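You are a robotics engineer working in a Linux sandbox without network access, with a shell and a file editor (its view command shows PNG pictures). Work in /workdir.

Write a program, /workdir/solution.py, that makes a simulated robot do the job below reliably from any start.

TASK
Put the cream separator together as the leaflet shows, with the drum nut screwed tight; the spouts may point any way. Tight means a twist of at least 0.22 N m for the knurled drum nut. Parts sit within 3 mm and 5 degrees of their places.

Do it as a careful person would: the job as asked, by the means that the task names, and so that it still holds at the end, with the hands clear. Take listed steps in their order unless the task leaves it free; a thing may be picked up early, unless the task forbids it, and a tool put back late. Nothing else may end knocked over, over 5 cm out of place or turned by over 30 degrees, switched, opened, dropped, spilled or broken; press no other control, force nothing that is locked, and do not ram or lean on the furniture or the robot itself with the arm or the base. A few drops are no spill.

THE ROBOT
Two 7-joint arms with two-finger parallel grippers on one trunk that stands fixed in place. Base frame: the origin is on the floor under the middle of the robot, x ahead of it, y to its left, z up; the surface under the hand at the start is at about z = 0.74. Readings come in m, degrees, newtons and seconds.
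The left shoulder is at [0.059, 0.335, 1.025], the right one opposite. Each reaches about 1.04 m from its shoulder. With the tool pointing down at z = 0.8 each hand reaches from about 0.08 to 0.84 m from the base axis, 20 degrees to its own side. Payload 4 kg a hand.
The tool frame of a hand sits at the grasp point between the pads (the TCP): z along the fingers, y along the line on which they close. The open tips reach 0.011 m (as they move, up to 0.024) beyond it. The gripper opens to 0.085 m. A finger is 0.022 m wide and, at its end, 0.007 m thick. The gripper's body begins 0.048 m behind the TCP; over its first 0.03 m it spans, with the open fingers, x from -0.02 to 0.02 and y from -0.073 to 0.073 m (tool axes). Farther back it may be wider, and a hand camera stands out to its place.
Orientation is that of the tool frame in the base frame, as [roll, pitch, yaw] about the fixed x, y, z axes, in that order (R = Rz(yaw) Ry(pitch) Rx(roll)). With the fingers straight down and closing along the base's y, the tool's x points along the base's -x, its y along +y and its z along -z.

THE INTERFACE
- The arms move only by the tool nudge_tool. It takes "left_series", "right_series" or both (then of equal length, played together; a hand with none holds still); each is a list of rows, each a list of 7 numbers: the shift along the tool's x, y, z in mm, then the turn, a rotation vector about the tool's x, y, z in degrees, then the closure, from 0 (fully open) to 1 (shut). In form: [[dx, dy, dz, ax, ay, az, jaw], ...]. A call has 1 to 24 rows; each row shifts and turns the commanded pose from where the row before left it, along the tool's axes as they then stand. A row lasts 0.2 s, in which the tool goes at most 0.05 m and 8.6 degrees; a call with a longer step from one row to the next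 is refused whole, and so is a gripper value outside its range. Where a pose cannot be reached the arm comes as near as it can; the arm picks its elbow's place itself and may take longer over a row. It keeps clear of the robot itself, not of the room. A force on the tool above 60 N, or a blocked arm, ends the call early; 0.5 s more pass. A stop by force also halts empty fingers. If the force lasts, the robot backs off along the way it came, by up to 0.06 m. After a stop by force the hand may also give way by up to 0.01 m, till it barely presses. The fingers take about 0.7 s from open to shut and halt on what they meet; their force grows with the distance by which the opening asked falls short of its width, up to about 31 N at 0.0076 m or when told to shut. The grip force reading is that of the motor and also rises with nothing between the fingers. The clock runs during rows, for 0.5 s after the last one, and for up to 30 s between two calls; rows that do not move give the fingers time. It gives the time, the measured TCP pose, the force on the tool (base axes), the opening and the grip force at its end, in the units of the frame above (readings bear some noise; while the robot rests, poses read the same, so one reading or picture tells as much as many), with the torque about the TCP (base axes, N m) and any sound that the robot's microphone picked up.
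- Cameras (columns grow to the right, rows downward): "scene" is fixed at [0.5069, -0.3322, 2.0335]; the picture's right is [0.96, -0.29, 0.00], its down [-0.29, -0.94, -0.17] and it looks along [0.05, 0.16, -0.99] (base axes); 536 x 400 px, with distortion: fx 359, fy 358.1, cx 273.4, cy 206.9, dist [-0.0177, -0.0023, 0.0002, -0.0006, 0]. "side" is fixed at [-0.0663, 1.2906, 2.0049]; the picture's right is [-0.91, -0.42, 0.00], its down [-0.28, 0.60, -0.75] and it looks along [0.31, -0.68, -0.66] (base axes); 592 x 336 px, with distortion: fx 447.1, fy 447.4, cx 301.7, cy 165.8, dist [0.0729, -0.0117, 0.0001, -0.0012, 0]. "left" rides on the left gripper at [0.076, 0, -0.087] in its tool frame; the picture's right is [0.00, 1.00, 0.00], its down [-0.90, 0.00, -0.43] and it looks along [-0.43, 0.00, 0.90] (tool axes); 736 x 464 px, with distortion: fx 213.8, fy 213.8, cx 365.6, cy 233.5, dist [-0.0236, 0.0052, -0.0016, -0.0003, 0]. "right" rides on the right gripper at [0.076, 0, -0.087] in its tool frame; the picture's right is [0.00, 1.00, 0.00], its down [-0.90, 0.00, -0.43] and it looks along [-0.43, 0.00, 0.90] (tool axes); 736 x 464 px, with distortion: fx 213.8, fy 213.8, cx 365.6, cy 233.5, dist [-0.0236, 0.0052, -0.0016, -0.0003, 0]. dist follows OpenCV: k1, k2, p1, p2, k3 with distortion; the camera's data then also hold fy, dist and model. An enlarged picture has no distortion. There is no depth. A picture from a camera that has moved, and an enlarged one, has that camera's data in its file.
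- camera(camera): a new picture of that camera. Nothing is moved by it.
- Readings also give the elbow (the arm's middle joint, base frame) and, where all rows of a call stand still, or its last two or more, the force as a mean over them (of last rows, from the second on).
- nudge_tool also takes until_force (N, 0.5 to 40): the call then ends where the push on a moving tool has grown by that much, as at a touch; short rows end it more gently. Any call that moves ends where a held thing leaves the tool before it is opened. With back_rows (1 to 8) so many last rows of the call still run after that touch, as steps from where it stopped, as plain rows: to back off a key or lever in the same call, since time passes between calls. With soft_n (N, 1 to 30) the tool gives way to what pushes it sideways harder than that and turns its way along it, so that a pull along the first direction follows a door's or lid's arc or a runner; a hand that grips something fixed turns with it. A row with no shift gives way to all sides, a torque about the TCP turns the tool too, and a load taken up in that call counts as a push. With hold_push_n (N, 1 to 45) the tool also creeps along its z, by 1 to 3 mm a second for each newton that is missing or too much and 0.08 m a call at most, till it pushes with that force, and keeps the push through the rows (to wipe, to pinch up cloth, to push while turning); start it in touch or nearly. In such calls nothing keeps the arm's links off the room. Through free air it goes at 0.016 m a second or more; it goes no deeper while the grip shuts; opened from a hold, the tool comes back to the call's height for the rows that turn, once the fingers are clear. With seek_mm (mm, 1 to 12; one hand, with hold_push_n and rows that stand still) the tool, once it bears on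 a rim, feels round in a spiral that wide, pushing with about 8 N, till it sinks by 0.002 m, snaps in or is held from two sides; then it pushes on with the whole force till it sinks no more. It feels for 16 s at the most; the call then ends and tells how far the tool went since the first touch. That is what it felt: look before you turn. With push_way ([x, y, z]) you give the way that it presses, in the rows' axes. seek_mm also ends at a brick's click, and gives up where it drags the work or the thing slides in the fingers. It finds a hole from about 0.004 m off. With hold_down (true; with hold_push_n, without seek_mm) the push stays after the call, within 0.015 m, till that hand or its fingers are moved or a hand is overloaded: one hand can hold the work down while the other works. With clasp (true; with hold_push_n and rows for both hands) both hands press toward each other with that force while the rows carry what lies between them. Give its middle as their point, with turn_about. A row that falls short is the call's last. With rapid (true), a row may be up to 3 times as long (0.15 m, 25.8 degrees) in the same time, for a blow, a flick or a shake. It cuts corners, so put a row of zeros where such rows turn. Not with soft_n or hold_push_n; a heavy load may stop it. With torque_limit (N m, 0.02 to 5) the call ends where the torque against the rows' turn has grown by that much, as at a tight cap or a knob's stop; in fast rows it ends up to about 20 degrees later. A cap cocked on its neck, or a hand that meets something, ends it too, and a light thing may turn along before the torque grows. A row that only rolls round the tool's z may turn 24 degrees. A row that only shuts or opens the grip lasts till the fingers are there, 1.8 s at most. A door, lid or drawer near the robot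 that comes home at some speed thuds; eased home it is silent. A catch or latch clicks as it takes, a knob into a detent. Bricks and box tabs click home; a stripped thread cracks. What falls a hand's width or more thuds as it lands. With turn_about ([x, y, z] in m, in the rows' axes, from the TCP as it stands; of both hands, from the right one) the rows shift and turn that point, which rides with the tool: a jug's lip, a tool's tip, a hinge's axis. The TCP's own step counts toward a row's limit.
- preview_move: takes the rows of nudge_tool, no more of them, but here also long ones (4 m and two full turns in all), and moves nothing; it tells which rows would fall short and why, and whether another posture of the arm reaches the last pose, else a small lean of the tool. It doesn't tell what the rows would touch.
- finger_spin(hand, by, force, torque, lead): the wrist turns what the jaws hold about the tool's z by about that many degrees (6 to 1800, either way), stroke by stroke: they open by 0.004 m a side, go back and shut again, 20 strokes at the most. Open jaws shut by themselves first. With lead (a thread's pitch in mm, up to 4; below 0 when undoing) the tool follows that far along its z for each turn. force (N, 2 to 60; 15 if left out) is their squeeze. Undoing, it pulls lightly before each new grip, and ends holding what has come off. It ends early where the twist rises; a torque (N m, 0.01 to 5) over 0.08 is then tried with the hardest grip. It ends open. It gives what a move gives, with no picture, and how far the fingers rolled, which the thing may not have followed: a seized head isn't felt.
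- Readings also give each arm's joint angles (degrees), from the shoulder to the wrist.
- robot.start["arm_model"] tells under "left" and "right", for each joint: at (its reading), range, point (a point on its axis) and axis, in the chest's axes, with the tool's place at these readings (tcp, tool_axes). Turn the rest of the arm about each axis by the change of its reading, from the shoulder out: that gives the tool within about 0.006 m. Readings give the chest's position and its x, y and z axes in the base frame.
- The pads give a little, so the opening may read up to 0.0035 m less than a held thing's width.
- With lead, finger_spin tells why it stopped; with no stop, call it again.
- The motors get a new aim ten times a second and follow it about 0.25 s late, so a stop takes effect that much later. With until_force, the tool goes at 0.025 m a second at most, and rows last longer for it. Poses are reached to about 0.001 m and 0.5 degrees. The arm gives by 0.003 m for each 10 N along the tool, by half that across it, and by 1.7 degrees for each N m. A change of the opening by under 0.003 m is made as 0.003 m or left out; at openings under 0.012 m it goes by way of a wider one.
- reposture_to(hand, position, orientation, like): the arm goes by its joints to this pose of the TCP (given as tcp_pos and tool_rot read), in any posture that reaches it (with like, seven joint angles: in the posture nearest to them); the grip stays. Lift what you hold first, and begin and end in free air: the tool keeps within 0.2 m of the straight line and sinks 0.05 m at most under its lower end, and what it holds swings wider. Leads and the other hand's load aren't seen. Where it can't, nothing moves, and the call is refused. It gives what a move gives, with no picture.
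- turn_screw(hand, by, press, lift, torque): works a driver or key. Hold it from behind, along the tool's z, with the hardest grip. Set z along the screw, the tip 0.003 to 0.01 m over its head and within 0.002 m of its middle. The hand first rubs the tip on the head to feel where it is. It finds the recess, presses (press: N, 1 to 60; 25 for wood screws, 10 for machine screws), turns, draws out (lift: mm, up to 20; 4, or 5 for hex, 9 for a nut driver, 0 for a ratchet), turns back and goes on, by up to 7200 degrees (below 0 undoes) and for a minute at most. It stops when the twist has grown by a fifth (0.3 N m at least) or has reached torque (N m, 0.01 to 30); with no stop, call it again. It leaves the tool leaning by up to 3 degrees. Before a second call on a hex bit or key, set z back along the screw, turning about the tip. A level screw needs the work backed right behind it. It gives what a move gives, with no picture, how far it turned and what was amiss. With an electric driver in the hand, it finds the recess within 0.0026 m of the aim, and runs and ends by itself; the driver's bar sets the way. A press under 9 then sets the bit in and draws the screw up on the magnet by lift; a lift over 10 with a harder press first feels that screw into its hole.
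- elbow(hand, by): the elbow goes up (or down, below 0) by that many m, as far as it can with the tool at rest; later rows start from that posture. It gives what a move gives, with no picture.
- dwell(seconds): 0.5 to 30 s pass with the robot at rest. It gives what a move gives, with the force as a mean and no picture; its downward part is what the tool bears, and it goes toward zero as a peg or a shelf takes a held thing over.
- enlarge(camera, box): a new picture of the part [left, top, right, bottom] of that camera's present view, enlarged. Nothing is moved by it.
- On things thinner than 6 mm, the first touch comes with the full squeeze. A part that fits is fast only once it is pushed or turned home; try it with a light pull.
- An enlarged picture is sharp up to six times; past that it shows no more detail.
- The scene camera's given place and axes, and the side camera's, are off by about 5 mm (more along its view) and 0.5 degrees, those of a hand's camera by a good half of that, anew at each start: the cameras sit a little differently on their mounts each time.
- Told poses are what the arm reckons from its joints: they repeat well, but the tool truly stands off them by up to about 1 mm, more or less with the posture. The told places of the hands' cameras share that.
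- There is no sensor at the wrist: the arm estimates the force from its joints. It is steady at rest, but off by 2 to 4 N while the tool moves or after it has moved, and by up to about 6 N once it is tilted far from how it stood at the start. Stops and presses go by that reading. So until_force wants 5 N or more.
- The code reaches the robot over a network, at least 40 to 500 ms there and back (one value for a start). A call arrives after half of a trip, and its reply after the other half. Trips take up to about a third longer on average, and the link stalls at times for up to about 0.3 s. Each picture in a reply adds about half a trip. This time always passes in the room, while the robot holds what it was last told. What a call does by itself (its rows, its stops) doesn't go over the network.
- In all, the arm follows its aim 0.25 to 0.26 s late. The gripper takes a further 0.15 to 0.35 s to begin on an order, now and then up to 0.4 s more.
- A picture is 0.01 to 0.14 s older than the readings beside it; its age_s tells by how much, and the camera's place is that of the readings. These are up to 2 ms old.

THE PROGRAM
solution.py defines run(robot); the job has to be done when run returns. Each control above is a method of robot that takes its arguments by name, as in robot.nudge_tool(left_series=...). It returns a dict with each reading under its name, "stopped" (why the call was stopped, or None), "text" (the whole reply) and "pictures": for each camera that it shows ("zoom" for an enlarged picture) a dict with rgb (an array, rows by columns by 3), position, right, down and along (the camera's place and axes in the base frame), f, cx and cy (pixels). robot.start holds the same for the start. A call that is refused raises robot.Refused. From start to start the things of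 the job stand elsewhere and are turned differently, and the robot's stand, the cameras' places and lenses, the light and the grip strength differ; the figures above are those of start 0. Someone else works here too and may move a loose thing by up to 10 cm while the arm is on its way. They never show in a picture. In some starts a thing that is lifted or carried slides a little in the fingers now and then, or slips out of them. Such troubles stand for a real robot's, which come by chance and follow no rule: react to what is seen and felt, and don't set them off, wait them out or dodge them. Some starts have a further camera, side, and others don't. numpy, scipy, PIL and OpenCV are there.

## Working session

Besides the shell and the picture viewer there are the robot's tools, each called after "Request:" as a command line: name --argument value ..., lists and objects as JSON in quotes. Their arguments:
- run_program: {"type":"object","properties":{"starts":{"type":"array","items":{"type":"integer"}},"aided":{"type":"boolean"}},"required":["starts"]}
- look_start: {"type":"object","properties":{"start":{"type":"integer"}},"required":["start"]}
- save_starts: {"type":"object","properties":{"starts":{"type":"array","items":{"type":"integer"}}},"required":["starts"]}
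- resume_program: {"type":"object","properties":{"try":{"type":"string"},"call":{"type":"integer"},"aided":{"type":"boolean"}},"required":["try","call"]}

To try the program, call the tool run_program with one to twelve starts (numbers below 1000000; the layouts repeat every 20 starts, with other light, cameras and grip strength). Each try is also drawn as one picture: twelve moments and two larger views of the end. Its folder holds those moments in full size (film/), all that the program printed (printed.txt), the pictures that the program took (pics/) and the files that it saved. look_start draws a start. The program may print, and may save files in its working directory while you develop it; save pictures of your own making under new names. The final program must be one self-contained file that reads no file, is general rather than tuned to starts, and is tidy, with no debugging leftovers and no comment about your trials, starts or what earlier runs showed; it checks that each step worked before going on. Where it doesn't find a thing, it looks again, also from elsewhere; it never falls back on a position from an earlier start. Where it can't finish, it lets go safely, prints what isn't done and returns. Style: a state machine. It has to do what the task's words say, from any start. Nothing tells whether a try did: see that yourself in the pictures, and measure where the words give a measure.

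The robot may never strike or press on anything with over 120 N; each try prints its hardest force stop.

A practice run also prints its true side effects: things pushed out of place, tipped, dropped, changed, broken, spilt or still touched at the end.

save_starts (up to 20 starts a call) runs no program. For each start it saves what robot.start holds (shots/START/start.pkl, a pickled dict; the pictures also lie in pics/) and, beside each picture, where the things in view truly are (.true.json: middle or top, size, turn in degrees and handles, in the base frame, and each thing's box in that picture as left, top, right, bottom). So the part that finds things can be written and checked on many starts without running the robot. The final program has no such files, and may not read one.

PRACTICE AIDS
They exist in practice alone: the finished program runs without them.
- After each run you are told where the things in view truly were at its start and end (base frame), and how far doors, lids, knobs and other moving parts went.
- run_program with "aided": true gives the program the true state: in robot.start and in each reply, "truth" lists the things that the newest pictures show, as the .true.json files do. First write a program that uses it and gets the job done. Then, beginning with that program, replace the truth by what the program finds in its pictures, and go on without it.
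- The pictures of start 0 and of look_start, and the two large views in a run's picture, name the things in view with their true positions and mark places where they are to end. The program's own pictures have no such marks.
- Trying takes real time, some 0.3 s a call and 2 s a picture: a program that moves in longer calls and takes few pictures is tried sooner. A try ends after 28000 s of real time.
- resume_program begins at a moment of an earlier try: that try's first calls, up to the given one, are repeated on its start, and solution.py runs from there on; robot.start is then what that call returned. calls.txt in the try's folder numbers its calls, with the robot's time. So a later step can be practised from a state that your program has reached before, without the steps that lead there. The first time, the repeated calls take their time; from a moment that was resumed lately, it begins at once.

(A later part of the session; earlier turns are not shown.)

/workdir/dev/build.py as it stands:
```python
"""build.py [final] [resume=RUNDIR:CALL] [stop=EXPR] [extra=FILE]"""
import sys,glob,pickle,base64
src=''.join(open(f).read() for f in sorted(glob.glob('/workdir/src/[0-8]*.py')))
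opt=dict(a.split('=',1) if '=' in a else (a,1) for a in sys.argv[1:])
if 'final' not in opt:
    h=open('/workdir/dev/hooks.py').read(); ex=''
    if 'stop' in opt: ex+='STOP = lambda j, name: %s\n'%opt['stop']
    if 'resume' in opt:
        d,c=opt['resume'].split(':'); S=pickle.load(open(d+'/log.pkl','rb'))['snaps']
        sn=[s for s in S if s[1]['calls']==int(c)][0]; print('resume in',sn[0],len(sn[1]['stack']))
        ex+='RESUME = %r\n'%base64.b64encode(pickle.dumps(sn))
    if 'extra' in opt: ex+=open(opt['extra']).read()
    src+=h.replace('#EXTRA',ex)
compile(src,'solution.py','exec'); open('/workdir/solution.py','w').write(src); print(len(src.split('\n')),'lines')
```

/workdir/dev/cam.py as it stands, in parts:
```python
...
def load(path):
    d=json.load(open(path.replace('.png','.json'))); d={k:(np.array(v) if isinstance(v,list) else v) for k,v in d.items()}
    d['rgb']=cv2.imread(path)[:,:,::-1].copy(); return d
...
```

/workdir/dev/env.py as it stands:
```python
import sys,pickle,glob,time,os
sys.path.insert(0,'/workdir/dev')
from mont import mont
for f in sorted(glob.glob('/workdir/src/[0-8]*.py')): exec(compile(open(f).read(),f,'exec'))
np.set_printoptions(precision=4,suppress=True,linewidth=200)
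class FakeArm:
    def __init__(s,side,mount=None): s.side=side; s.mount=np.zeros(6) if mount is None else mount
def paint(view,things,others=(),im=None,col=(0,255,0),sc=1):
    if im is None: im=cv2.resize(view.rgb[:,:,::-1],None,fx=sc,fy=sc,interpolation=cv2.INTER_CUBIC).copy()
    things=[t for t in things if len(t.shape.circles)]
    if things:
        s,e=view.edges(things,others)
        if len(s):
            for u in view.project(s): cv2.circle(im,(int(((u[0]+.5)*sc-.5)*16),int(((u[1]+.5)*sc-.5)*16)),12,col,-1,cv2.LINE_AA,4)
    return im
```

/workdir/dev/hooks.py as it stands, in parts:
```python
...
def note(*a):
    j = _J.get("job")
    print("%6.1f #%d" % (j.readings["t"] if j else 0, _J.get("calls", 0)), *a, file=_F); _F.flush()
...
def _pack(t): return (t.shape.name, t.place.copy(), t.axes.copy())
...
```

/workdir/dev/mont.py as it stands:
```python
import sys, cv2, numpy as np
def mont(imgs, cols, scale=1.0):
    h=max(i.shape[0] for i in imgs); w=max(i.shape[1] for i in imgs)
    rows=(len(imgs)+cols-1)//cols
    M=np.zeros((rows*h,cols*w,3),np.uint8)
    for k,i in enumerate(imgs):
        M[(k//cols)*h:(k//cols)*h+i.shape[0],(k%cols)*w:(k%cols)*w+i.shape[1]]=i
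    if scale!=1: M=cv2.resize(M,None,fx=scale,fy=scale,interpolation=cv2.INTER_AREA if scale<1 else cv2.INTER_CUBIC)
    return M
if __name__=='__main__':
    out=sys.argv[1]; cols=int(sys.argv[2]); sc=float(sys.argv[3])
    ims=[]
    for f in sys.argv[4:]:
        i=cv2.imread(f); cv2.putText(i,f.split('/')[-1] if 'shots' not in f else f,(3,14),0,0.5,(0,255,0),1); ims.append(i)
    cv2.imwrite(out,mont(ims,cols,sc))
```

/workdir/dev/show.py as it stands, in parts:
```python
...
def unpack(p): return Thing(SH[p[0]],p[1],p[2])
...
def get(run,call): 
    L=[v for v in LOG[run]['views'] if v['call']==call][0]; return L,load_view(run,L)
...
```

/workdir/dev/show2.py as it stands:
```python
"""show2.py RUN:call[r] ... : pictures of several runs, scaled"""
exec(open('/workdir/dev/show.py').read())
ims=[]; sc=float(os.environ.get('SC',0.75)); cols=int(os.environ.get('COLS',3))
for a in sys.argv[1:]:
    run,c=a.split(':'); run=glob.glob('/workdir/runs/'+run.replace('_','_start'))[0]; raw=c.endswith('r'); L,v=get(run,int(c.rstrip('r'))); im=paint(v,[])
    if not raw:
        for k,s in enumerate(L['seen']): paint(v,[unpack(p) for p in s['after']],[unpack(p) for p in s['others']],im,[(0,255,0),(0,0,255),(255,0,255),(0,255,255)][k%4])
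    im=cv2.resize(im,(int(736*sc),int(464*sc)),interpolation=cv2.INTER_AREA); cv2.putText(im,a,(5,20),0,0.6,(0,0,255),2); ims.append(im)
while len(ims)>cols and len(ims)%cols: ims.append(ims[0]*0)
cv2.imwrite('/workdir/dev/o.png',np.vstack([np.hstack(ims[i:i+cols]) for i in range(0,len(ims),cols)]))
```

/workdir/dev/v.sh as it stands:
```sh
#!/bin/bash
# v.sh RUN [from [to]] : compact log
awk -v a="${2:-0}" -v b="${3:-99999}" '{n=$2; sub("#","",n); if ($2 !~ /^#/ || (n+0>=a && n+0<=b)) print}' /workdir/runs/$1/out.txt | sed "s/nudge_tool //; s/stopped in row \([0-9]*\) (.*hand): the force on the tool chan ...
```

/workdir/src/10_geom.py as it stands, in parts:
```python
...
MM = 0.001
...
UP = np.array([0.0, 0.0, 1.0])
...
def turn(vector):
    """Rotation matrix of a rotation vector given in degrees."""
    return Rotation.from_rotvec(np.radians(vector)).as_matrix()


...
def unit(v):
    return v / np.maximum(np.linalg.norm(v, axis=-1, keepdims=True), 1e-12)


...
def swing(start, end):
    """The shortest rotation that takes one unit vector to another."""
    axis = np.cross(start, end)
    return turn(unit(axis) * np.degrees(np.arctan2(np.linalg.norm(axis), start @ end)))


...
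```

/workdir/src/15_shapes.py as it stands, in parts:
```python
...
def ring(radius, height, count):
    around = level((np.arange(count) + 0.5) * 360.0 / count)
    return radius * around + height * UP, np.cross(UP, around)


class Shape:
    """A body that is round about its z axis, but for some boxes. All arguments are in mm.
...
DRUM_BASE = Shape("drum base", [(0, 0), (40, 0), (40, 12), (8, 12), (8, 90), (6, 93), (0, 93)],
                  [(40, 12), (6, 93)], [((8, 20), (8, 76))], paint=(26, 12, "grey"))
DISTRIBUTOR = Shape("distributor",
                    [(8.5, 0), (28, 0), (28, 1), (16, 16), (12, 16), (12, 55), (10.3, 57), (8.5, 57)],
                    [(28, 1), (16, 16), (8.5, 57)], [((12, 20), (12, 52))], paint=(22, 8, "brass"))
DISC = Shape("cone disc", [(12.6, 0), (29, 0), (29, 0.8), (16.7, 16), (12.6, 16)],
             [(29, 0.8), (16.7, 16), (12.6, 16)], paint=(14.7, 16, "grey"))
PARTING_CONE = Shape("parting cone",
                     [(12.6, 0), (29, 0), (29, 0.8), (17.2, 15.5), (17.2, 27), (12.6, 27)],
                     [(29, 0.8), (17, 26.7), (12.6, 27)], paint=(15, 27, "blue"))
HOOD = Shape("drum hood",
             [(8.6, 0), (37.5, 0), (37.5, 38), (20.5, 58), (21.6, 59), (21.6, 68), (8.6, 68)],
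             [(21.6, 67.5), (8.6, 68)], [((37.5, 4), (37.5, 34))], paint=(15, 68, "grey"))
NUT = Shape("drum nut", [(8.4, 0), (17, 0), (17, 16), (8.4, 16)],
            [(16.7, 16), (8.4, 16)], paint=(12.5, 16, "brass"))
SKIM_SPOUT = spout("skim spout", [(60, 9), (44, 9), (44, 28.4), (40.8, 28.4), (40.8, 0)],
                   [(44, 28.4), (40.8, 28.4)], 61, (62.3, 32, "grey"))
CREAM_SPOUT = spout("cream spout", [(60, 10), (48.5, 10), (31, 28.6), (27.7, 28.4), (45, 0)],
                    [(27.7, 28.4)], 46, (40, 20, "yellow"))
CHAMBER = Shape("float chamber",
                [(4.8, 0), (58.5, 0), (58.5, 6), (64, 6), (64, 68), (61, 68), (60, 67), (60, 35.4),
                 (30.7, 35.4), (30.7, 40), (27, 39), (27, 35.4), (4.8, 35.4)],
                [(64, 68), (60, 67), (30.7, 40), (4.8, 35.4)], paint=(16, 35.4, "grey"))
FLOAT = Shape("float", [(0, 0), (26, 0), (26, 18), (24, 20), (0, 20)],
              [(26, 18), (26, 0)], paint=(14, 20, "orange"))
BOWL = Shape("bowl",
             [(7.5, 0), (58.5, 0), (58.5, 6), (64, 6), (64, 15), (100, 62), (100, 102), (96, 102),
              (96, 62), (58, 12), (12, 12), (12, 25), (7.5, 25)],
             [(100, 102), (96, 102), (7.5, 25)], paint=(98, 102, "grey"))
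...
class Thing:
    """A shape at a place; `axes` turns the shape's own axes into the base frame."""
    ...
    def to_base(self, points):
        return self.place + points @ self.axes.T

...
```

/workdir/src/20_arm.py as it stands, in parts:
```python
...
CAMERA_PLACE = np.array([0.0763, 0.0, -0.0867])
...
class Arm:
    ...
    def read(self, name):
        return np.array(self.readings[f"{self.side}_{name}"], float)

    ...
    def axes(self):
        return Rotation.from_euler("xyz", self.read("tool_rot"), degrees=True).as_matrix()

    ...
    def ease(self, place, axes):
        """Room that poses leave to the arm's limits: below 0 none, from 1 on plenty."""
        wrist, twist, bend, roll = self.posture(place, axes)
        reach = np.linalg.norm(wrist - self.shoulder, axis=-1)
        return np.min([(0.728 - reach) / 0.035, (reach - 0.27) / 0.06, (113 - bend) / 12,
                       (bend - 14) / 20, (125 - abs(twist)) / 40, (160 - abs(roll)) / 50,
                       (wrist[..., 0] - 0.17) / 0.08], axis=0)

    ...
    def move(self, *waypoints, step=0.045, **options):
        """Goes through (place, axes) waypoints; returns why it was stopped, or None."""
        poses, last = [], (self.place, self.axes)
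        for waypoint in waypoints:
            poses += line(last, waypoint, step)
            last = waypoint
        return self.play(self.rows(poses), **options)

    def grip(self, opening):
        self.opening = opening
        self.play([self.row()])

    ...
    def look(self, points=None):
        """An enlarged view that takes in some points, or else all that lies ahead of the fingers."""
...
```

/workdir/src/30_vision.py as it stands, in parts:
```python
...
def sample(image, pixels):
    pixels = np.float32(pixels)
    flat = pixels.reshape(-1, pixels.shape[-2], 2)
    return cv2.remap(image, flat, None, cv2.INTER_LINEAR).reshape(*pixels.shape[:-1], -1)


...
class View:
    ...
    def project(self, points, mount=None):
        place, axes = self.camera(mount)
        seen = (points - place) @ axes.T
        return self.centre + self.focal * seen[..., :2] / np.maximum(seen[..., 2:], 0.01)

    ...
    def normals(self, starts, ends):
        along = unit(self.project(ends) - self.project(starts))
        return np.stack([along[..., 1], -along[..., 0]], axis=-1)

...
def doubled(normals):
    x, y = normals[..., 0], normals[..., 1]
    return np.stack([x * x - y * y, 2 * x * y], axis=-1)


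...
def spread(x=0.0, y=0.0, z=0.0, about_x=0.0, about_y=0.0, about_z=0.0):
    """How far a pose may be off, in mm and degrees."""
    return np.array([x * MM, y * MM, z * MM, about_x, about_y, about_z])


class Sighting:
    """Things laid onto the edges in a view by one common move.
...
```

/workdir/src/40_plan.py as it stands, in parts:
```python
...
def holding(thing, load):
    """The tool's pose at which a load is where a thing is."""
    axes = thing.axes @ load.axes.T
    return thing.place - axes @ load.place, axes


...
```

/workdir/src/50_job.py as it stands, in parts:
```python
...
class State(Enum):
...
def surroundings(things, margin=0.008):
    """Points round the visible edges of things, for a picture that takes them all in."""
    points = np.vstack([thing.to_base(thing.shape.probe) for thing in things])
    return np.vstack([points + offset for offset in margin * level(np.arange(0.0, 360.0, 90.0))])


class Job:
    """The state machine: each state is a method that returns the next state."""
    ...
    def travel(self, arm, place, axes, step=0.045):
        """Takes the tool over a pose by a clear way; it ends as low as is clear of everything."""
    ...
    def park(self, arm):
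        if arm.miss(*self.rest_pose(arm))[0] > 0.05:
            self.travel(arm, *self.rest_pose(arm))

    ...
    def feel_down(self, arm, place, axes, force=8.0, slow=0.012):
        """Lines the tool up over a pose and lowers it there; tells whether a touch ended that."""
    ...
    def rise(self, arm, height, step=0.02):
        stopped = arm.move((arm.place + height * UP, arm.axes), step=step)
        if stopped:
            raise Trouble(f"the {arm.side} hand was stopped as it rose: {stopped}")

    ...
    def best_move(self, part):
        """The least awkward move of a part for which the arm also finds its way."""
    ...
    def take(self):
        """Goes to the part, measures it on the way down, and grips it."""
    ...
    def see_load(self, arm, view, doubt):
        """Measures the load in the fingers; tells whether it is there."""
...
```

```bash
cd /workdir && dev/v.sh 026_start67 | sed 's/ j=\[[^]]*\]//' | cut -c1-110; ls runs/026_start67/pics | head -40 | tr '\n' ' '
```

```text
 246.1 #124 == CHOOSE 6 
 248.6 #125 . l n=9 p=[428.6 -35.9 799.3] f=[0.5 -0.5 -1.3] w=66.9 
 248.6 #126 see cone disc 1 sup 0.94 n 115 [0.42 0.53 -0.42 0. 0. 0.]
 248.6 #127 see cone disc 1 sup 0.92 n 112 [0.02 0.03 -0.44 0. 0. 0.]
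 248.6 #127 ----- 0 5
 250.3 #128 . l n=1 p=[421.6 -47.9 804.] f=[0.8 0.2 -0.3] w=21.3 
 251.1 #129 . l n=1 p=[422.6 -47.3 783.8] f=[-0.2 0.5 -0.2] w=21.3 
 251.1 #130 see cone disc 1 sup 0.94 n 82 [-0.15 0.08 -0.36 0. 0. 0.]
 252.1 #131 . l n=1 p=[422.1 -47.9 783.] f=[0.2 1.1 0.] w=21.3 
 253.7 #132 . l n=5 {'until_force': 6} p=[422.2 -47.9 773.6] f=[0.7 0.8 -0.4] w=21.3 
 255.1 #134 . l n=1 p=[421.9 -50.7 778.] f=[-0.9 -0.5 5.4] w=9.9 
 255.1 #134 force 30.4
 257.2 #136 . l n=7 p=[422.3 -47.9 794.3] f=[0.3 0.7 -1.4] w=8.7 
 257.2 #136 force 30.2
 257.2 #137 see cone disc 1 sup 0.90 n 55 [1.27 3.39 4.11 20.14 -10.83 0.]
 259.4 #138 . l n=7 p=[422.8 -48.1 780.6] f=[0. 1. 8.1] w=8.7 
 261.2 #139 . l n=1 p=[422.6 -48. 780.6] f=[0.9 -0.8 0.3] w=20.7 
 263.6 #140 . l n=9 p=[422.4 -47.5 815.7] f=[0.4 -0.1 -2.1] w=20.7 
 263.6 #141 see cone disc 1 sup 0.90 n 93 [-1.39 1.41 -0.39 0. 0. 0.]
 263.6 #141 ----- 0 8
 264.6 #142 . l n=1 p=[420.5 -46.5 803.9] f=[0.1 1.4 -0.5] w=20.7 
 265.4 #143 . l n=1 p=[421.4 -46.1 784.6] f=[1. 0.7 -1.] w=20.7 
 265.4 #144 see cone disc 1 sup 0.94 n 82 [0.01 0.06 -0.23 0. 0. 0.]
 266.4 #145 . l n=1 p=[420.3 -46.6 782.5] f=[1.4 0.9 -0.4] w=20.7 
 268.2 #146 . l n=6 {'until_force': 6} p=[420.8 -46.5 771.1] f=[0.6 -0.1 0.2] w=20.7 
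 269.7 #148 . l n=1 p=[420.5 -49.5 776.3] f=[-1.6 -1.8 7.2] w=11.7 
 269.7 #148 force 30.3
 271.9 #150 . l n=7 p=[420.8 -46. 791.6] f=[0.5 0.1 -2.3] w=8.7 
 271.9 #150 force 30.9
 271.9 #151 see cone disc 1 sup 0.44 n 23 [-1.2 7.41 -2.08 24.97 -18.14 0.]
 274.1 #152 . l n=7 p=[421. -45.9 779.1] f=[-2.2 2.8 11.] w=8.7 
 275.7 #153 . l n=1 p=[420.8 -45.6 779.1] f=[0. 0.3 -0.6] w=21.3 
 278.1 #154 . l n=9 p=[420.7 -46.3 812.7] f=[0.9 0.1 -0.8] w=21.3 
 278.1 #155 see cone disc 1 sup 0.92 n 94 [-0.44 0.69 -0.41 0. 0. 0.]
 278.1 #155 ----- 15 8
 279.4 #156 . l n=2 p=[427. -34.6 805.9] f=[0.7 -0.1 -0.3] w=21.3 
 280.2 #157 . l n=1 p=[423.7 -38.5 786.4] f=[0.9 1. -0.3] w=21.3 
 280.2 #158 see cone disc 1 sup 0.88 n 80 [-0.15 -0.05 -0.55 0. 0. 0.]
 281.2 #159 . l n=1 p=[424.5 -39.2 786.2] f=[1. 0.6 -1.] w=21.3 
 283.2 #160 . l n=7 {'until_force': 6} p=[421.9 -41.9 774.1] f=[1.6 0.8 -1.3] w=21.3 
 284.7 #162 . l n=1 p=[424.2 -41.7 778.5] f=[0.7 2.4 6.1] w=8.7 
 284.7 #162 force 30.9
 286.9 #164 . l n=7 p=[422. -41.9 794.1] f=[0.2 0.2 -1.9] w=8.4 
 286.9 #164 force 31.3
 286.9 #165 see cone disc 1 sup 0.82 n 36 [0.12 2.72 6.18 22.29 -12.1 0.]
 289.1 #166 . l n=7 p=[422. -42.1 779.6] f=[-0.9 0.9 4.5] w=8.4 
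 290.7 #167 . l n=1 p=[422.1 -41.9 779.6] f=[-0.1 1.5 -0.2] w=21.3 
 293.1 #168 . l n=9 p=[427.5 -32.3 814.9] f=[0.2 0.5 -1.7] w=21.3 
 293.1 #169 see cone disc 1 sup 0.93 n 96 [-1.47 -2.3 -0.4 0. 0. 0.]
 293.1 #169 ----- 28 10
 294.3 #170 . l n=2 p=[430.4 -26.9 804.6] f=[-0.2 0.2 -1.] w=21.3 
 295.1 #171 . l n=1 p=[426.5 -34.6 786.7] f=[0.4 -0.2 -0.7] w=21.3 
 295.1 #172 see cone disc 1 sup 0.82 n 64 [-0.14 0.1 -0.65 0. 0. 0.]
 296.0 #173 . l n=1 p=[425.4 -35.4 787.] f=[0.4 0. -1.1] w=21.3 
 298.2 #174 . l n=8 {'until_force': 6} p=[422.5 -41. 773.9] f=[-0.1 0.1 -0.1] w=21.3 
 299.8 #176 . l n=1 p=[424.5 -40.8 777.4] f=[0.1 0.7 5.2] w=6.9 
 299.8 #176 force 30.8
 301.9 #178 . l n=7 p=[423. -40.1 793.6] f=[0.2 1. -0.8] w=6.9 
 301.9 #178 force 30.5
 301.9 #179 see cone disc 1 sup 0.98 n 42 [-1.28 -0.94 1.79 10.74 -7.09 0.]
 304.1 #180 . l n=7 p=[423.3 -40. 777.6] f=[-0.2 2.1 4.3] w=6.9 
 305.3 #181 . l n=1 p=[423.5 -40.3 775.] f=[0.1 1.3 0.4] w=20.7 
 307.5 #182 . l n=8 p=[432.5 -23.9 811.1] f=[1. -0.2 -1.6] w=20.7 
 307.5 #183 see cone disc 1 sup 0.95 n 94 [-0.5 0.35 -0.58 0. 0. 0.]
151_zoom.json 151_zoom.png 153_zoom.json 153_zoom.png 154_zoom.json 154_zoom.png 157_zoom.json 157_zoom.png 160_zoom.json 160_zoom.png 162_zoom.json 162_zoom.png 164_zoom.json 164_zoom.png 169_zoom.json 169_zoom.png 172_zoom.json 172_zoom.png 175_zoom.json 175_zoom.png 177_zoom.json 177_zoom.png 179_zoom.json 179_zoom.png 184_zoom.json 184_zoom.png 187_zoom.json 187_zoom.png 190_zoom.json 190_zoom.png 192_zoom.json 192_zoom.png 194_zoom.json 194_zoom.png 199_zoom.json 199_zoom.png 202_zoom.json 202_zoom.png 205_zoom.json 205_zoom.png 
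```

```bash
cd /workdir && grep -m3 "== " runs/023_start66/out.txt; cat dev/show.py; cat > dev/x_under.py <<'E'
def _x(self):
    for shape in (NUT,DISTRIBUTOR,DRUM_BASE,DISC,PARTING_CONE,HOOD,FLOAT,SKIM_SPOUT,CREAM_SPOUT,CHAMBER,BOWL):
      try:
        part=[t for t in self.loose if t.shape is shape][0]; self.part=part; self.move=self.best_move(part); arm=self.move.arm; other=self.arms[arm is self.arms[0]]
        Job.take(self); self.rise(arm,0.02,step=0.004)
        back=holding(part,arm.load)
        best=(-9,)
        for az in range(0,360,10):
          for up in (0,20,40):
            d=unit(np.array([0,arm.outward,np.tan(np.radians(up))]))
            T=Thing(shape,[0.5,0.03*arm.outward,1.08],swing(UP,d)@turn(az*UP)); pl,ax=holding(T,arm.load)
            best=max(best,(min(arm.ease(pl,ax),1)-up/100,pl,ax,T),key=lambda b:b[0])
        self.travel(arm,best[1],best[2]); self.see_load(arm,arm.look(surroundings([arm.held],0.02)),1.5); T=arm.held
        for off in (12,45):
            best=(-9,)
            for az in range(0,360,15):
              for roll in range(0,360,15):
                ray=T.axes@turn(az*UP)@turn([0,off,0])@UP
                ax=swing(UP,ray)@turn(roll*UP); ax=ax@turn([0,20,0]); pl=T.place-(0.15+shape.radius)*ray-ax@CAMERA_PLACE
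                best=max(best,(min(other.ease(pl,ax),1)+ray[2]*-0.2+0.3*ax[2,0],pl,ax),key=lambda b:b[0])
            self.travel(other,best[1],best[2]); v=other.look(surroundings([T],0.008)); Sighting(v,[T],[],spread(2,2,2,1,1,1))
            v.log["seen"][-1]["before"]=[_pack(T)]; note("SHOT",shape.name,v.number)
        self.park(other); self.travel(arm,*back); self.feel_down(arm,back[0]-MM*UP,back[1]); arm.load=None; arm.grip(self.move.grip.opening); self.loose.append(part); self.rise(arm,0.035)
      except Trouble as e:
        note("FAIL",shape.name,e)
        for a in self.arms: a.load=None
    return State.END
Job.choose=_x
E
python3 dev/build.py resume=runs/023_start66:$(grep -m1 "== CHOOSE" runs/023_start66/out.txt | sed 's/.*#\([0-9]*\).*/\1/') extra=dev/x_under.py
```

```text
   0.0 #0 == SURVEY 0 
  57.3 #25 == CHOOSE 1 
  57.3 #25 == TAKE 1 drum base at [427.09 -58.43 740.  ] right cost 0.77 lean 10 take -10 put 15
"""show.py RUN call [call...] : pictures with the fitted edges"""
exec(open('/workdir/dev/env.py').read())
SH={s.name:s for s in [*ORDER,STAND,PEG,LEAFLET]}
SH["rack"]=PEG
def unpack(p): return Thing(SH[p[0]],p[1],p[2])
def load_view(run,L):
    fs=sorted(glob.glob(f'{run}/pics/*_zoom.png'),key=lambda f:int(os.path.basename(f).split('_')[0])) 
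    first=min(v['call'] for v in LOG[run]['views']); 
    idx=[v['call'] for v in LOG[run]['views']].index(L['call'])
    f=fs[idx+len(fs)-len(LOG[run]['views'])]
    rgb=cv2.imread(f)[:,:,::-1].copy(); p,a,fo,c=L['told']
    pic=dict(rgb=rgb,position=p,right=a[0],down=a[1],along=a[2],f=fo,cx=c[0],cy=c[1])
    tp,ta,w=L['tool']; pads,front,_=hand_boxes(w)
    return View(pic,FakeArm(L['side'],L['mount']),[tp+box_points(lo-MM,hi+MM,1.0)@ta.T for lo,hi in (*pads,*front)])
class _Logs(dict):
    def __missing__(s,run): s[run]=pickle.load(open(run+'/log.pkl','rb')); return s[run]
LOG=_Logs()
def get(run,call): 
    L=[v for v in LOG[run]['views'] if v['call']==call][0]; return L,load_view(run,L)
if __file__.endswith('show.py'):
    run=sys.argv[1]; ims=[]
    for c in sys.argv[2:]:
        raw=c.endswith('r'); L,v=get(run,int(c.rstrip('r'))); im=paint(v,[])
        if not raw:
            for k,s in enumerate(L['seen']):
                paint(v,[unpack(p) for p in s['after']],[unpack(p) for p in s['others']],im,[(0,255,0),(0,0,255),(255,0,255),(0,255,255)][k%4])
        cv2.putText(im,c,(5,20),0,0.7,(0,0,255),2); ims.append(im)
    while len(ims)>1 and len(ims)%2: ims.append(ims[0]*0)
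    out=np.vstack([np.hstack(ims[i:i+2]) for i in range(0,len(ims),2)])
    cv2.imwrite('/workdir/dev/o.png',out)
resume in CHOOSE 1
1767 lines
```

Request:
resume_program --try "023_start66" --call 25

```text
start 66: the program ran to its end; ended at 394 s after 147 calls; force stops 0; side effects: none; picture: runs/027_start66/film.png
truly, at the start (base frame, m): separator motor base middle [0.707, -0.127, 0.796], turned -175.0 degrees; drum base middle [0.427, -0.06, 0.787], turned -73.0 degrees; brass distributor middle [0.317, -0.079, 0.768], turned -115.0 degrees; cone disc middle [0.327, 0.351, 0.771], turned -83.0 degrees; cone disc middle [0.338, 0.264, 0.771], turned -83.0 degrees; cone disc middle [0.348, 0.177, 0.771], turned -83.0 degrees; cone disc middle [0.415, 0.362, 0.771], turned -83.0 degrees; cone disc middle [0.425, 0.274, 0.771], turned -83.0 degrees; cone disc middle [0.435, 0.187, 0.771], turned -83.0 degrees; cone disc middle [0.502, 0.372, 0.771], turned -83.0 degrees; cone disc middle [0.512, 0.285, 0.771], turned -83.0 degrees; blue parting cone middle [0.523, 0.197, 0.776], turned -83.0 degrees; drum hood middle [0.427, -0.205, 0.774], turned 171.0 degrees; white skim spout middle [0.37, -0.468, 0.756], turned -177.0 degrees; yellow cream spout middle [0.582, -0.341, 0.756], turned 85.0 degrees; float chamber middle [0.534, -0.541, 0.774], turned 91.0 degrees
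truly, at the end (base frame, m): separator motor base middle [0.707, -0.127, 0.796], turned -175.0 degrees; drum base middle [0.427, -0.06, 0.787], turned -74.0 degrees; brass distributor middle [0.317, -0.078, 0.768], turned -116.0 degrees; cone disc middle [0.327, 0.351, 0.771], turned -83.0 degrees; cone disc middle [0.338, 0.264, 0.771], turned -83.0 degrees; cone disc middle [0.348, 0.176, 0.771], turned -90.0 degrees; cone disc middle [0.415, 0.362, 0.771], turned -83.0 degrees; cone disc middle [0.425, 0.274, 0.771], turned -83.0 degrees; cone disc middle [0.435, 0.187, 0.771], turned -83.0 degrees; cone disc middle [0.502, 0.372, 0.771], turned -83.0 degrees; cone disc middle [0.512, 0.285, 0.771], turned -83.0 degrees; blue parting cone middle [0.523, 0.198, 0.776], turned -82.0 degrees; drum hood middle [0.427, -0.206, 0.774], turned 174.0 degrees; white skim spout middle [0.37, -0.468, 0.756], turned -177.0 degrees; yellow cream spout middle [0.582, -0.341, 0.756], turned 85.0 degrees; float chamber middle [0.534, -0.541, 0.774], turned 91.0 degrees
CRASH
stack 1
```

```bash
cd /workdir && dev/v.sh 027_start66 | grep "SHOT\|FAIL\|Trace\|Error\|stopped" | cut -c1-200; cat dev/env.py
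```

```text
 91.4 #39 SHOT drum nut 39
 94.0 #41 SHOT drum nut 41
 147.4 #62 SHOT distributor 62
 150.2 #64 SHOT distributor 64
 190.3 #82 SHOT drum base 82
 193.0 #84 SHOT drum base 84
 233.5 #102 SHOT cone disc 102
 236.2 #104 SHOT cone disc 104
 281.4 #123 SHOT parting cone 123
 284.1 #125 SHOT parting cone 125
 329.9 #143 SHOT drum hood 143
 332.5 #145 SHOT drum hood 145
 373.1 #164 SHOT float 164
 375.8 #166 SHOT float 166
 393.5 #172 Traceback (most recent call last):
AttributeError: 'NoneType' object has no attribute 'arm'
import sys,pickle,glob,time,os
sys.path.insert(0,'/workdir/dev')
from mont import mont
for f in sorted(glob.glob('/workdir/src/[0-8]*.py')): exec(compile(open(f).read(),f,'exec'))
np.set_printoptions(precision=4,suppress=True,linewidth=200)
class FakeArm:
    def __init__(s,side,mount=None): s.side=side; s.mount=np.zeros(6) if mount is None else mount
def paint(view,things,others=(),im=None,col=(0,255,0),sc=1):
    if im is None: im=cv2.resize(view.rgb[:,:,::-1],None,fx=sc,fy=sc,interpolation=cv2.INTER_CUBIC).copy()
    things=[t for t in things if len(t.shape.circles)]
    if things:
        s,e=view.edges(things,others)
        if len(s):
            for u in view.project(s): cv2.circle(im,(int(((u[0]+.5)*sc-.5)*16),int(((u[1]+.5)*sc-.5)*16)),12,col,-1,cv2.LINE_AA,4)
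    return im
```

```bash
cd /workdir && SC=0.55 COLS=4 python3 dev/show2.py 027_66:{39,41,62,64,82,84,102,104,123,125,143,145,164,166} && sed -i 's/for shape in (NUT,.*FLOAT,SKIM/self.seat=lambda shape=None: self.stack[0].place+0.14*UP\n    for shape in (SKIM/' dev/x_under.py && python3 dev/build.py resume=runs/023_start66:25 extra=dev/x_under.py
```

```text
resume in CHOOSE 1
1768 lines
```

View /workdir/dev/o.png

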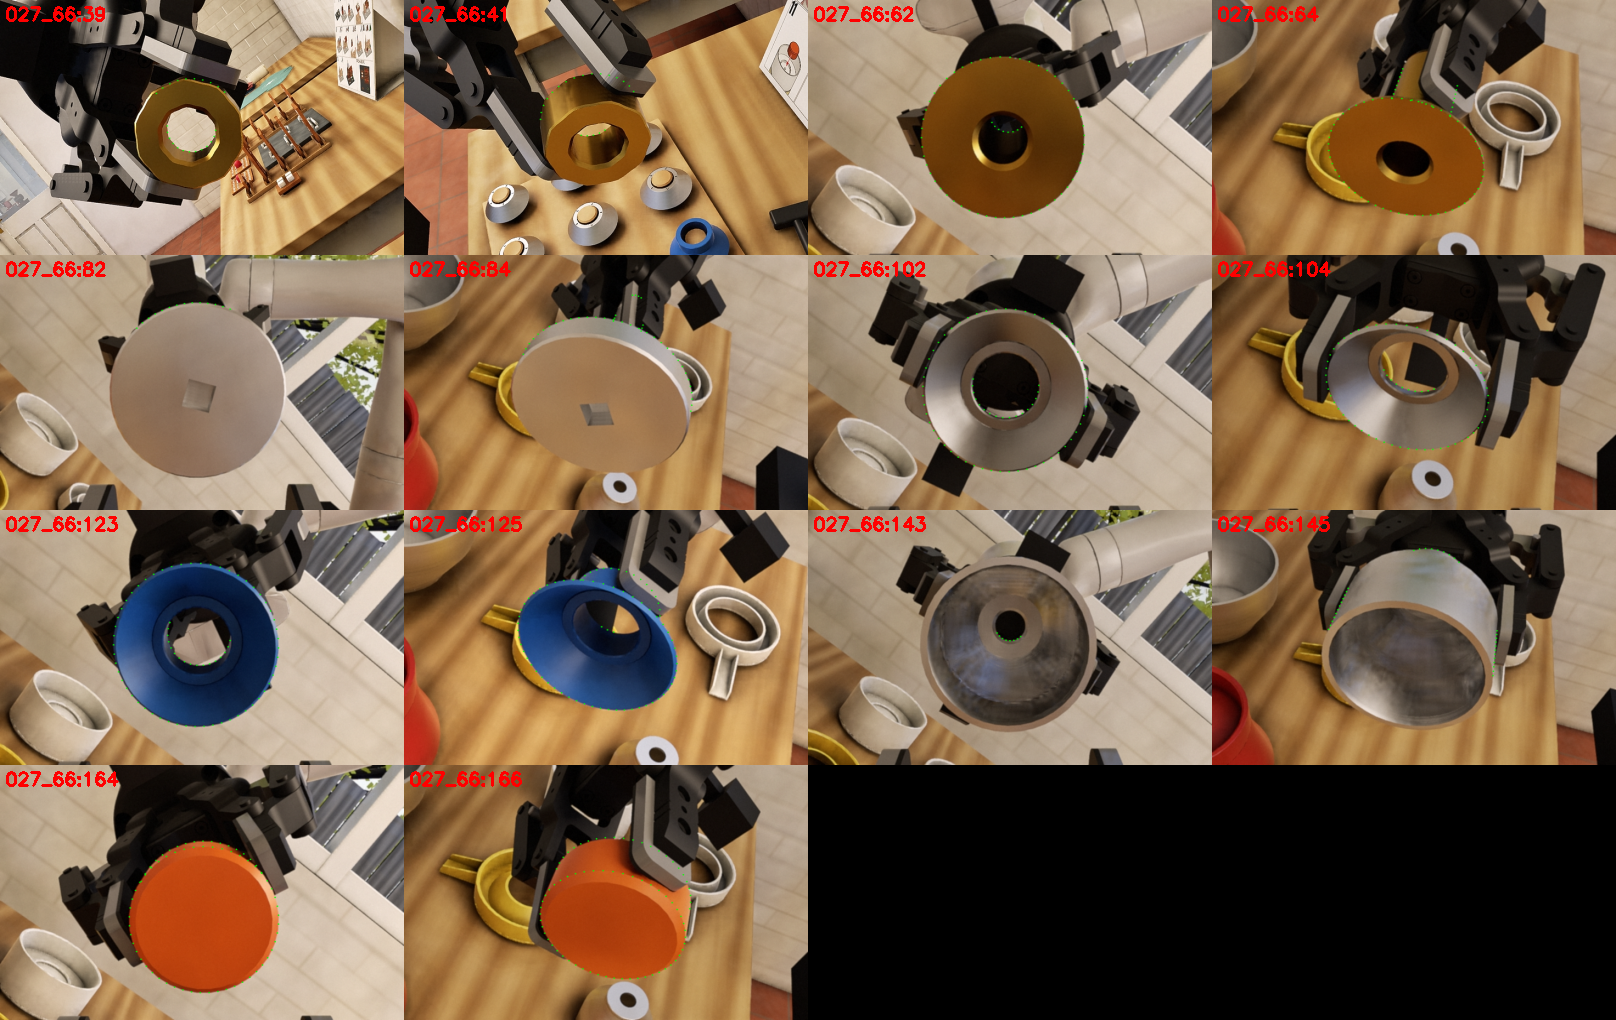

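Request:
resume_program --try "023_start66" --call 25

```text
start 66: the program ran to its end; ended at 213 s after 71 calls; force stops 0; side effects: none; picture: runs/028_start66/film.png
truly, at the start (base frame, m): separator motor base middle [0.707, -0.127, 0.796], turned -175.0 degrees; drum base middle [0.427, -0.06, 0.787], turned -73.0 degrees; brass distributor middle [0.317, -0.079, 0.768], turned -115.0 degrees; cone disc middle [0.327, 0.351, 0.771], turned -83.0 degrees; cone disc middle [0.338, 0.264, 0.771], turned -83.0 degrees; cone disc middle [0.348, 0.177, 0.771], turned -83.0 degrees; cone disc middle [0.415, 0.362, 0.771], turned -83.0 degrees; cone disc middle [0.425, 0.274, 0.771], turned -83.0 degrees; cone disc middle [0.435, 0.187, 0.771], turned -83.0 degrees; cone disc middle [0.502, 0.372, 0.771], turned -83.0 degrees; cone disc middle [0.512, 0.285, 0.771], turned -83.0 degrees; blue parting cone middle [0.523, 0.197, 0.776], turned -83.0 degrees; drum hood middle [0.427, -0.205, 0.774], turned 171.0 degrees; white skim spout middle [0.37, -0.468, 0.756], turned -177.0 degrees; yellow cream spout middle [0.582, -0.341, 0.756], turned 85.0 degrees; float chamber middle [0.534, -0.541, 0.774], turned 91.0 degrees
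truly, at the end (base frame, m): separator motor base middle [0.707, -0.127, 0.796], turned -175.0 degrees; drum base middle [0.427, -0.06, 0.787], turned -73.0 degrees; brass distributor middle [0.317, -0.079, 0.768], turned -115.0 degrees; cone disc middle [0.327, 0.351, 0.771], turned -83.0 degrees; cone disc middle [0.338, 0.264, 0.771], turned -83.0 degrees; cone disc middle [0.348, 0.177, 0.771], turned -83.0 degrees; cone disc middle [0.415, 0.362, 0.771], turned -83.0 degrees; cone disc middle [0.425, 0.274, 0.771], turned -83.0 degrees; cone disc middle [0.435, 0.187, 0.771], turned -83.0 degrees; cone disc middle [0.502, 0.372, 0.771], turned -83.0 degrees; cone disc middle [0.512, 0.285, 0.771], turned -83.0 degrees; blue parting cone middle [0.523, 0.197, 0.776], turned -83.0 degrees; drum hood middle [0.427, -0.205, 0.774], turned 171.0 degrees; white skim spout middle [0.371, -0.467, 0.756], turned -178.0 degrees; yellow cream spout middle [0.582, -0.341, 0.756], turned 85.0 degrees; float chamber middle [0.534, -0.543, 0.774], turned 90.0 degrees
stack 1
```

```bash
cd /workdir && dev/v.sh 028_start66 | grep "SHOT\|FAIL\|Trace\|Error\|stopped" | cut -c1-200; SC=0.55 COLS=4 python3 dev/show2.py $(grep SHOT runs/028_start66/out.txt | awk '{print "028_66:"$NF}')
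```

```text
 80.0 #35 SHOT skim spout 35
 82.8 #37 SHOT skim spout 37
 118.8 #53 SHOT cream spout 53
 121.4 #55 SHOT cream spout 55
 155.1 #71 SHOT float chamber 71
 157.9 #73 SHOT float chamber 73
 194.1 #89 SHOT bowl 89
 197.0 #91 SHOT bowl 91
```

View /workdir/dev/o.png

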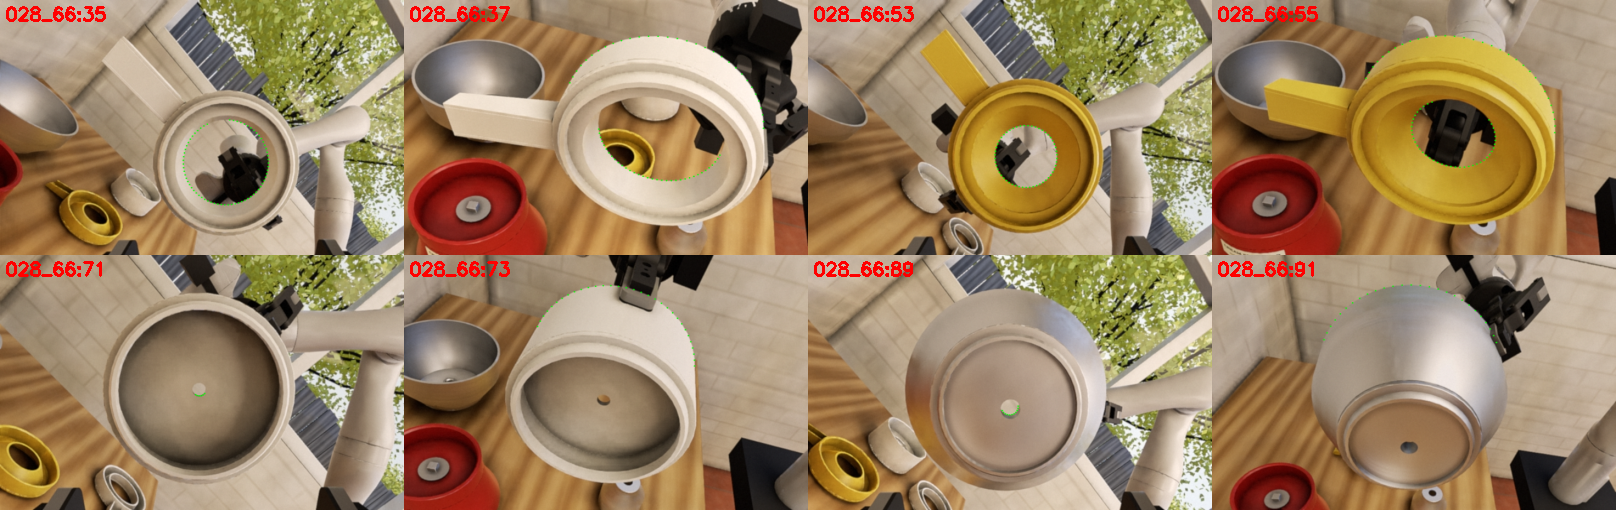

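```bash
cd /workdir && cat > dev/t20.py <<'E'
exec(open('/workdir/dev/show.py').read())
import scipy.ndimage as ni
P={'027':[(39,41),(62,64),(82,84),(102,104),(123,125),(143,145),(164,166)],'028':[(35,37),(53,55),(71,73),(89,91)]}
FOOT={'drum nut':(16.7,0),'distributor':(28,0),'drum base':(40,0),'cone disc':(29,0),'parting cone':(29,0),'drum hood':(37.5,0),'float':(26,2),'skim spout':(64,6),'cream spout':(64,6),'float chamber':(64,6),'bowl':(64,6)}
for r,ps in P.items():
  for pair in ps:
    run='/workdir/runs/%s_start66'%r; maps=[]
    for c in pair:
        L,v=get(run,c); T=unpack(L['seen'][-1]['before'][0]); sh=T.shape
        tmp=Shape('x',sh.outline/MM,[FOOT[sh.name],*(sh.circles/MM)]); s=Sighting(v,[Thing(tmp,T.place,T.axes)],[],spread(1.5,1.5,1.5,.5,.5,.5)); T=s.thing
        R=np.arange(3,sh.radius/MM+2,0.25); Z=np.arange(-3,min(sh.height/MM,62),0.5); M=np.zeros((len(R),len(Z)))
        for i,rr in enumerate(R):
            p,d=ring(rr*MM,0,48); a=T.to_base(p[None]+Z[:,None,None]*MM*UP); b=a+0.2*MM*d@T.axes.T
            M[i]=(sample(v.field,v.project(a))*doubled(v.normals(a,b))).sum(-1).clip(0).mean(-1)
        maps.append(M)
    M=maps[0]*maps[1]; pk=np.argwhere((M==ni.maximum_filter(M,(7,9)))&(M>0.1)); pk=sorted(pk,key=lambda k:-M[tuple(k)])[:8]
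    print(sh.name,' '.join('(%.1f,%.1f %.2f/%.2f)'%(R[i],Z[j],maps[0][i,j],maps[1][i,j]) for i,j in pk))
E
python3 dev/t20.py
```

```text
drum nut (17.0,0.5 0.44/0.42) (8.8,1.5 0.30/0.44) (9.8,0.5 0.30/0.35)
distributor (28.0,0.0 0.82/0.73) (8.5,2.0 0.73/0.73) (10.5,0.0 0.69/0.66)
drum base (40.0,0.0 0.75/0.69) (38.8,-1.0 0.54/0.61) (6.5,-1.0 0.34/0.34)
cone disc (12.5,13.5 0.70/0.66) (29.0,0.5 0.72/0.48) (27.8,-0.5 0.56/0.56) (16.8,13.0 0.52/0.56)
parting cone (29.0,0.5 0.83/0.65) (12.8,13.5 0.68/0.61) (27.8,-0.5 0.56/0.61) (16.8,13.0 0.56/0.44)
drum hood (34.5,0.0 0.74/0.81) (37.5,0.0 0.71/0.70) (34.5,4.5 0.45/0.28)
float (26.0,0.0 0.81/0.69) (23.5,-2.5 0.72/0.61)
skim spout (54.5,0.5 0.52/0.63) (41.0,28.5 0.61/0.50) (57.2,0.5 0.46/0.63) (59.5,4.0 0.65/0.43) (58.8,1.5 0.70/0.40) (63.8,6.0 0.54/0.50) (53.5,-2.5 0.64/0.38) (51.2,6.0 0.54/0.45)
cream spout (28.0,28.5 0.75/0.73) (54.5,1.0 0.57/0.61) (63.8,6.5 0.55/0.54) (57.2,0.5 0.47/0.60) (59.2,2.0 0.75/0.37) (51.5,6.0 0.47/0.51) (53.8,-2.5 0.59/0.40) (54.5,6.0 0.50/0.44)
float chamber (54.5,9.0 0.79/0.54) (64.0,6.0 0.65/0.57) (4.8,31.5 0.50/0.70) (57.5,0.0 0.45/0.68) (59.5,3.5 0.65/0.44) (54.5,0.5 0.45/0.62) (53.5,-3.0 0.55/0.35) (4.5,34.5 0.62/0.30)
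bowl (56.2,9.0 0.62/0.51) (53.2,0.5 0.43/0.70) (56.2,14.0 0.61/0.47) (58.8,4.5 0.44/0.60) (51.0,8.0 0.45/0.58) (56.0,0.5 0.42/0.58) (59.0,8.5 0.52/0.47) (52.8,11.0 0.49/0.48)
```

```bash
cd /workdir && grep -rl "thin" shots/*/pics/*.true.json start0 2>/dev/null | head -3; python3 - <<'E'
import json,glob,re,numpy as np
f=glob.glob('/workdir/shots/*/pics/*scene*.true.json')[0]; d=json.load(open(f))
for t in (d if isinstance(d,list) else d.get('things',d)):
    if 'blue' in str(t) or 'board' in str(t) or 'rack' in str(t) or 'float' in str(t): print(str(t)[:330])
E={}
for f in sorted(glob.glob('/workdir/runs/023_*/out.txt')):
    for m in re.finditer(r'check ([a-z ]+): \[(.*?)\] tilt (\S+) support (\S+)',open(f).read()):
        E.setdefault(m[1],[]).append([*map(float,m[2].split()),float(m[3]),float(m[4])])
np.set_printoptions(precision=1,suppress=True)
for k,v in E.items():
    v=np.array(v); print(k,len(v),'xy max %.1f'%np.hypot(v[:,0],v[:,1]).max(),'z %.1f..%.1f'%(v[:,2].min(),v[:,2].max()),'tilt max %.1f'%v[:,3].max(),'sup min %.2f'%v[:,4].min())
E
grep -A12 "TAKE 11" runs/023_start63/out.txt | head -16 | sed "s/nudge_tool //; s/  */ /g; s/tq=\[[^]]*\]//; s/j=\[[^]]*\]//" | cut -c1-130; for r in runs/023_*; do grep -A9 "TAKE 11" $r/out.txt | grep -B1 -m1 "== CARRY" | grep -o "w=[0-9.]*"; done | tr '\n' ' '
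```

```text
shots/0/pics/000_left.true.json
shots/0/pics/000_right.true.json
shots/0/pics/000_scene.true.json
{'name': 'blue parting cone', 'centre': [0.609, 0.118, 0.776], 'size': [0.058, 0.058, 0.027], 'yaw': -86.0, 'tilt': 0, 'foot_top_z': [0.763, 0.79], 'box': [261, 129, 277, 144]}
{'name': 'float chamber', 'centre': [0.593, -0.643, 0.774], 'size': [0.128, 0.128, 0.068], 'yaw': 102.0, 'tilt': 0, 'foot_top_z': [0.74, 0.808], 'box': [295, 327, 334, 370]}
drum base 11 xy max 0.7 z -0.9..0.3 tilt max 0.2 sup min 0.96
distributor 10 xy max 0.8 z -1.6..0.2 tilt max 0.3 sup min 0.83
cone disc 75 xy max 1.1 z -1.0..0.7 tilt max 0.5 sup min 0.75
parting cone 8 xy max 0.9 z -0.2..0.4 tilt max 0.5 sup min 0.85
drum hood 8 xy max 0.9 z -1.5..0.2 tilt max 1.2 sup min 0.82
drum nut 7 xy max 0.5 z -0.6..0.8 tilt max 0.6 sup min 0.82
skim spout 7 xy max 1.6 z -1.1..0.3 tilt max 0.4 sup min 0.92
cream spout 7 xy max 0.8 z -0.7..0.2 tilt max 0.6 sup min 0.88
float chamber 7 xy max 0.5 z -0.4..0.3 tilt max 0.3 sup min 0.91
float 6 xy max 1.3 z -0.4..0.5 tilt max 0.8 sup min 0.96
bowl 6 xy max 1.6 z -0.2..1.4 tilt max 0.2 sup min 0.84
tap 5 xy max 1.5 z -1.0..0.5 tilt max 1.1 sup min 0.81
 397.5 #181 == TAKE 11 parting cone at [607.39 117.9 763. ] right cost 0.63 lean 10 take 25 put 25
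 402.3 #182 . r n=14 p=[605.4 117.5 830.5] f=[-0.8 2.2 0.5]  w=52.4  
 402.3 #183 see parting cone 1 sup 0.78 n 90 [ 1.48 -0.36 0.29 0. 0. 0. ]
 405.2 #184 . r n=4 {'until_force': 8.0} p=[606. 117.6 800.9] f=[-1.5 1. 0.8]  w=52.4  
 405.2 #185 see parting cone 1 sup 0.84 n 90 [0.11 0.26 0.28 0. 0. 0. ]
 407.4 #186 . r n=1 p=[606. 117.8 801.7] f=[-1.5 1.1 1. ]  w=32.3  
 407.4 #186 == CARRY 11 
 409.1 #187 . r n=4 p=[605.6 117.2 814.3] f=[-1.2 0.5 -0.7]  w=32.3  
 414.1 #188 . r n=20 p=[ 610.8 -206.1 975.3] f=[-1.3 -0.2 -1. ]  w=32.3  
 414.1 #188 == FIT 11 
 414.1 #189 see parting cone 1 sup 0.18 n 16 [ 7.04 -3.69 8.5 1.97 4.86 0.23]
 414.1 #189 see parting cone 1 sup 0.29 n 31 [13.29 1.34 18.97 8.88 3.37 1.33]
 414.1 #189 see parting cone 1 sup 0.42 n 46 [ 5.04 0.3 35.57 3.39 13.75 0.27]
--
 455.9 #207 == TAKE 11 parting cone at [608.53 117.69 763. ] right cost 0.63 lean 10 take 25 put 25
 460.2 #208 . r n=9 p=[606.5 117.3 831.5] f=[ 0.2 0.2 -0.8]  w=52.4  
w=33.5 w=32.3 w=33.2 w=33.2 w=32.4 w=34.0 w=33.6 w=33.2 w=32.9 
```

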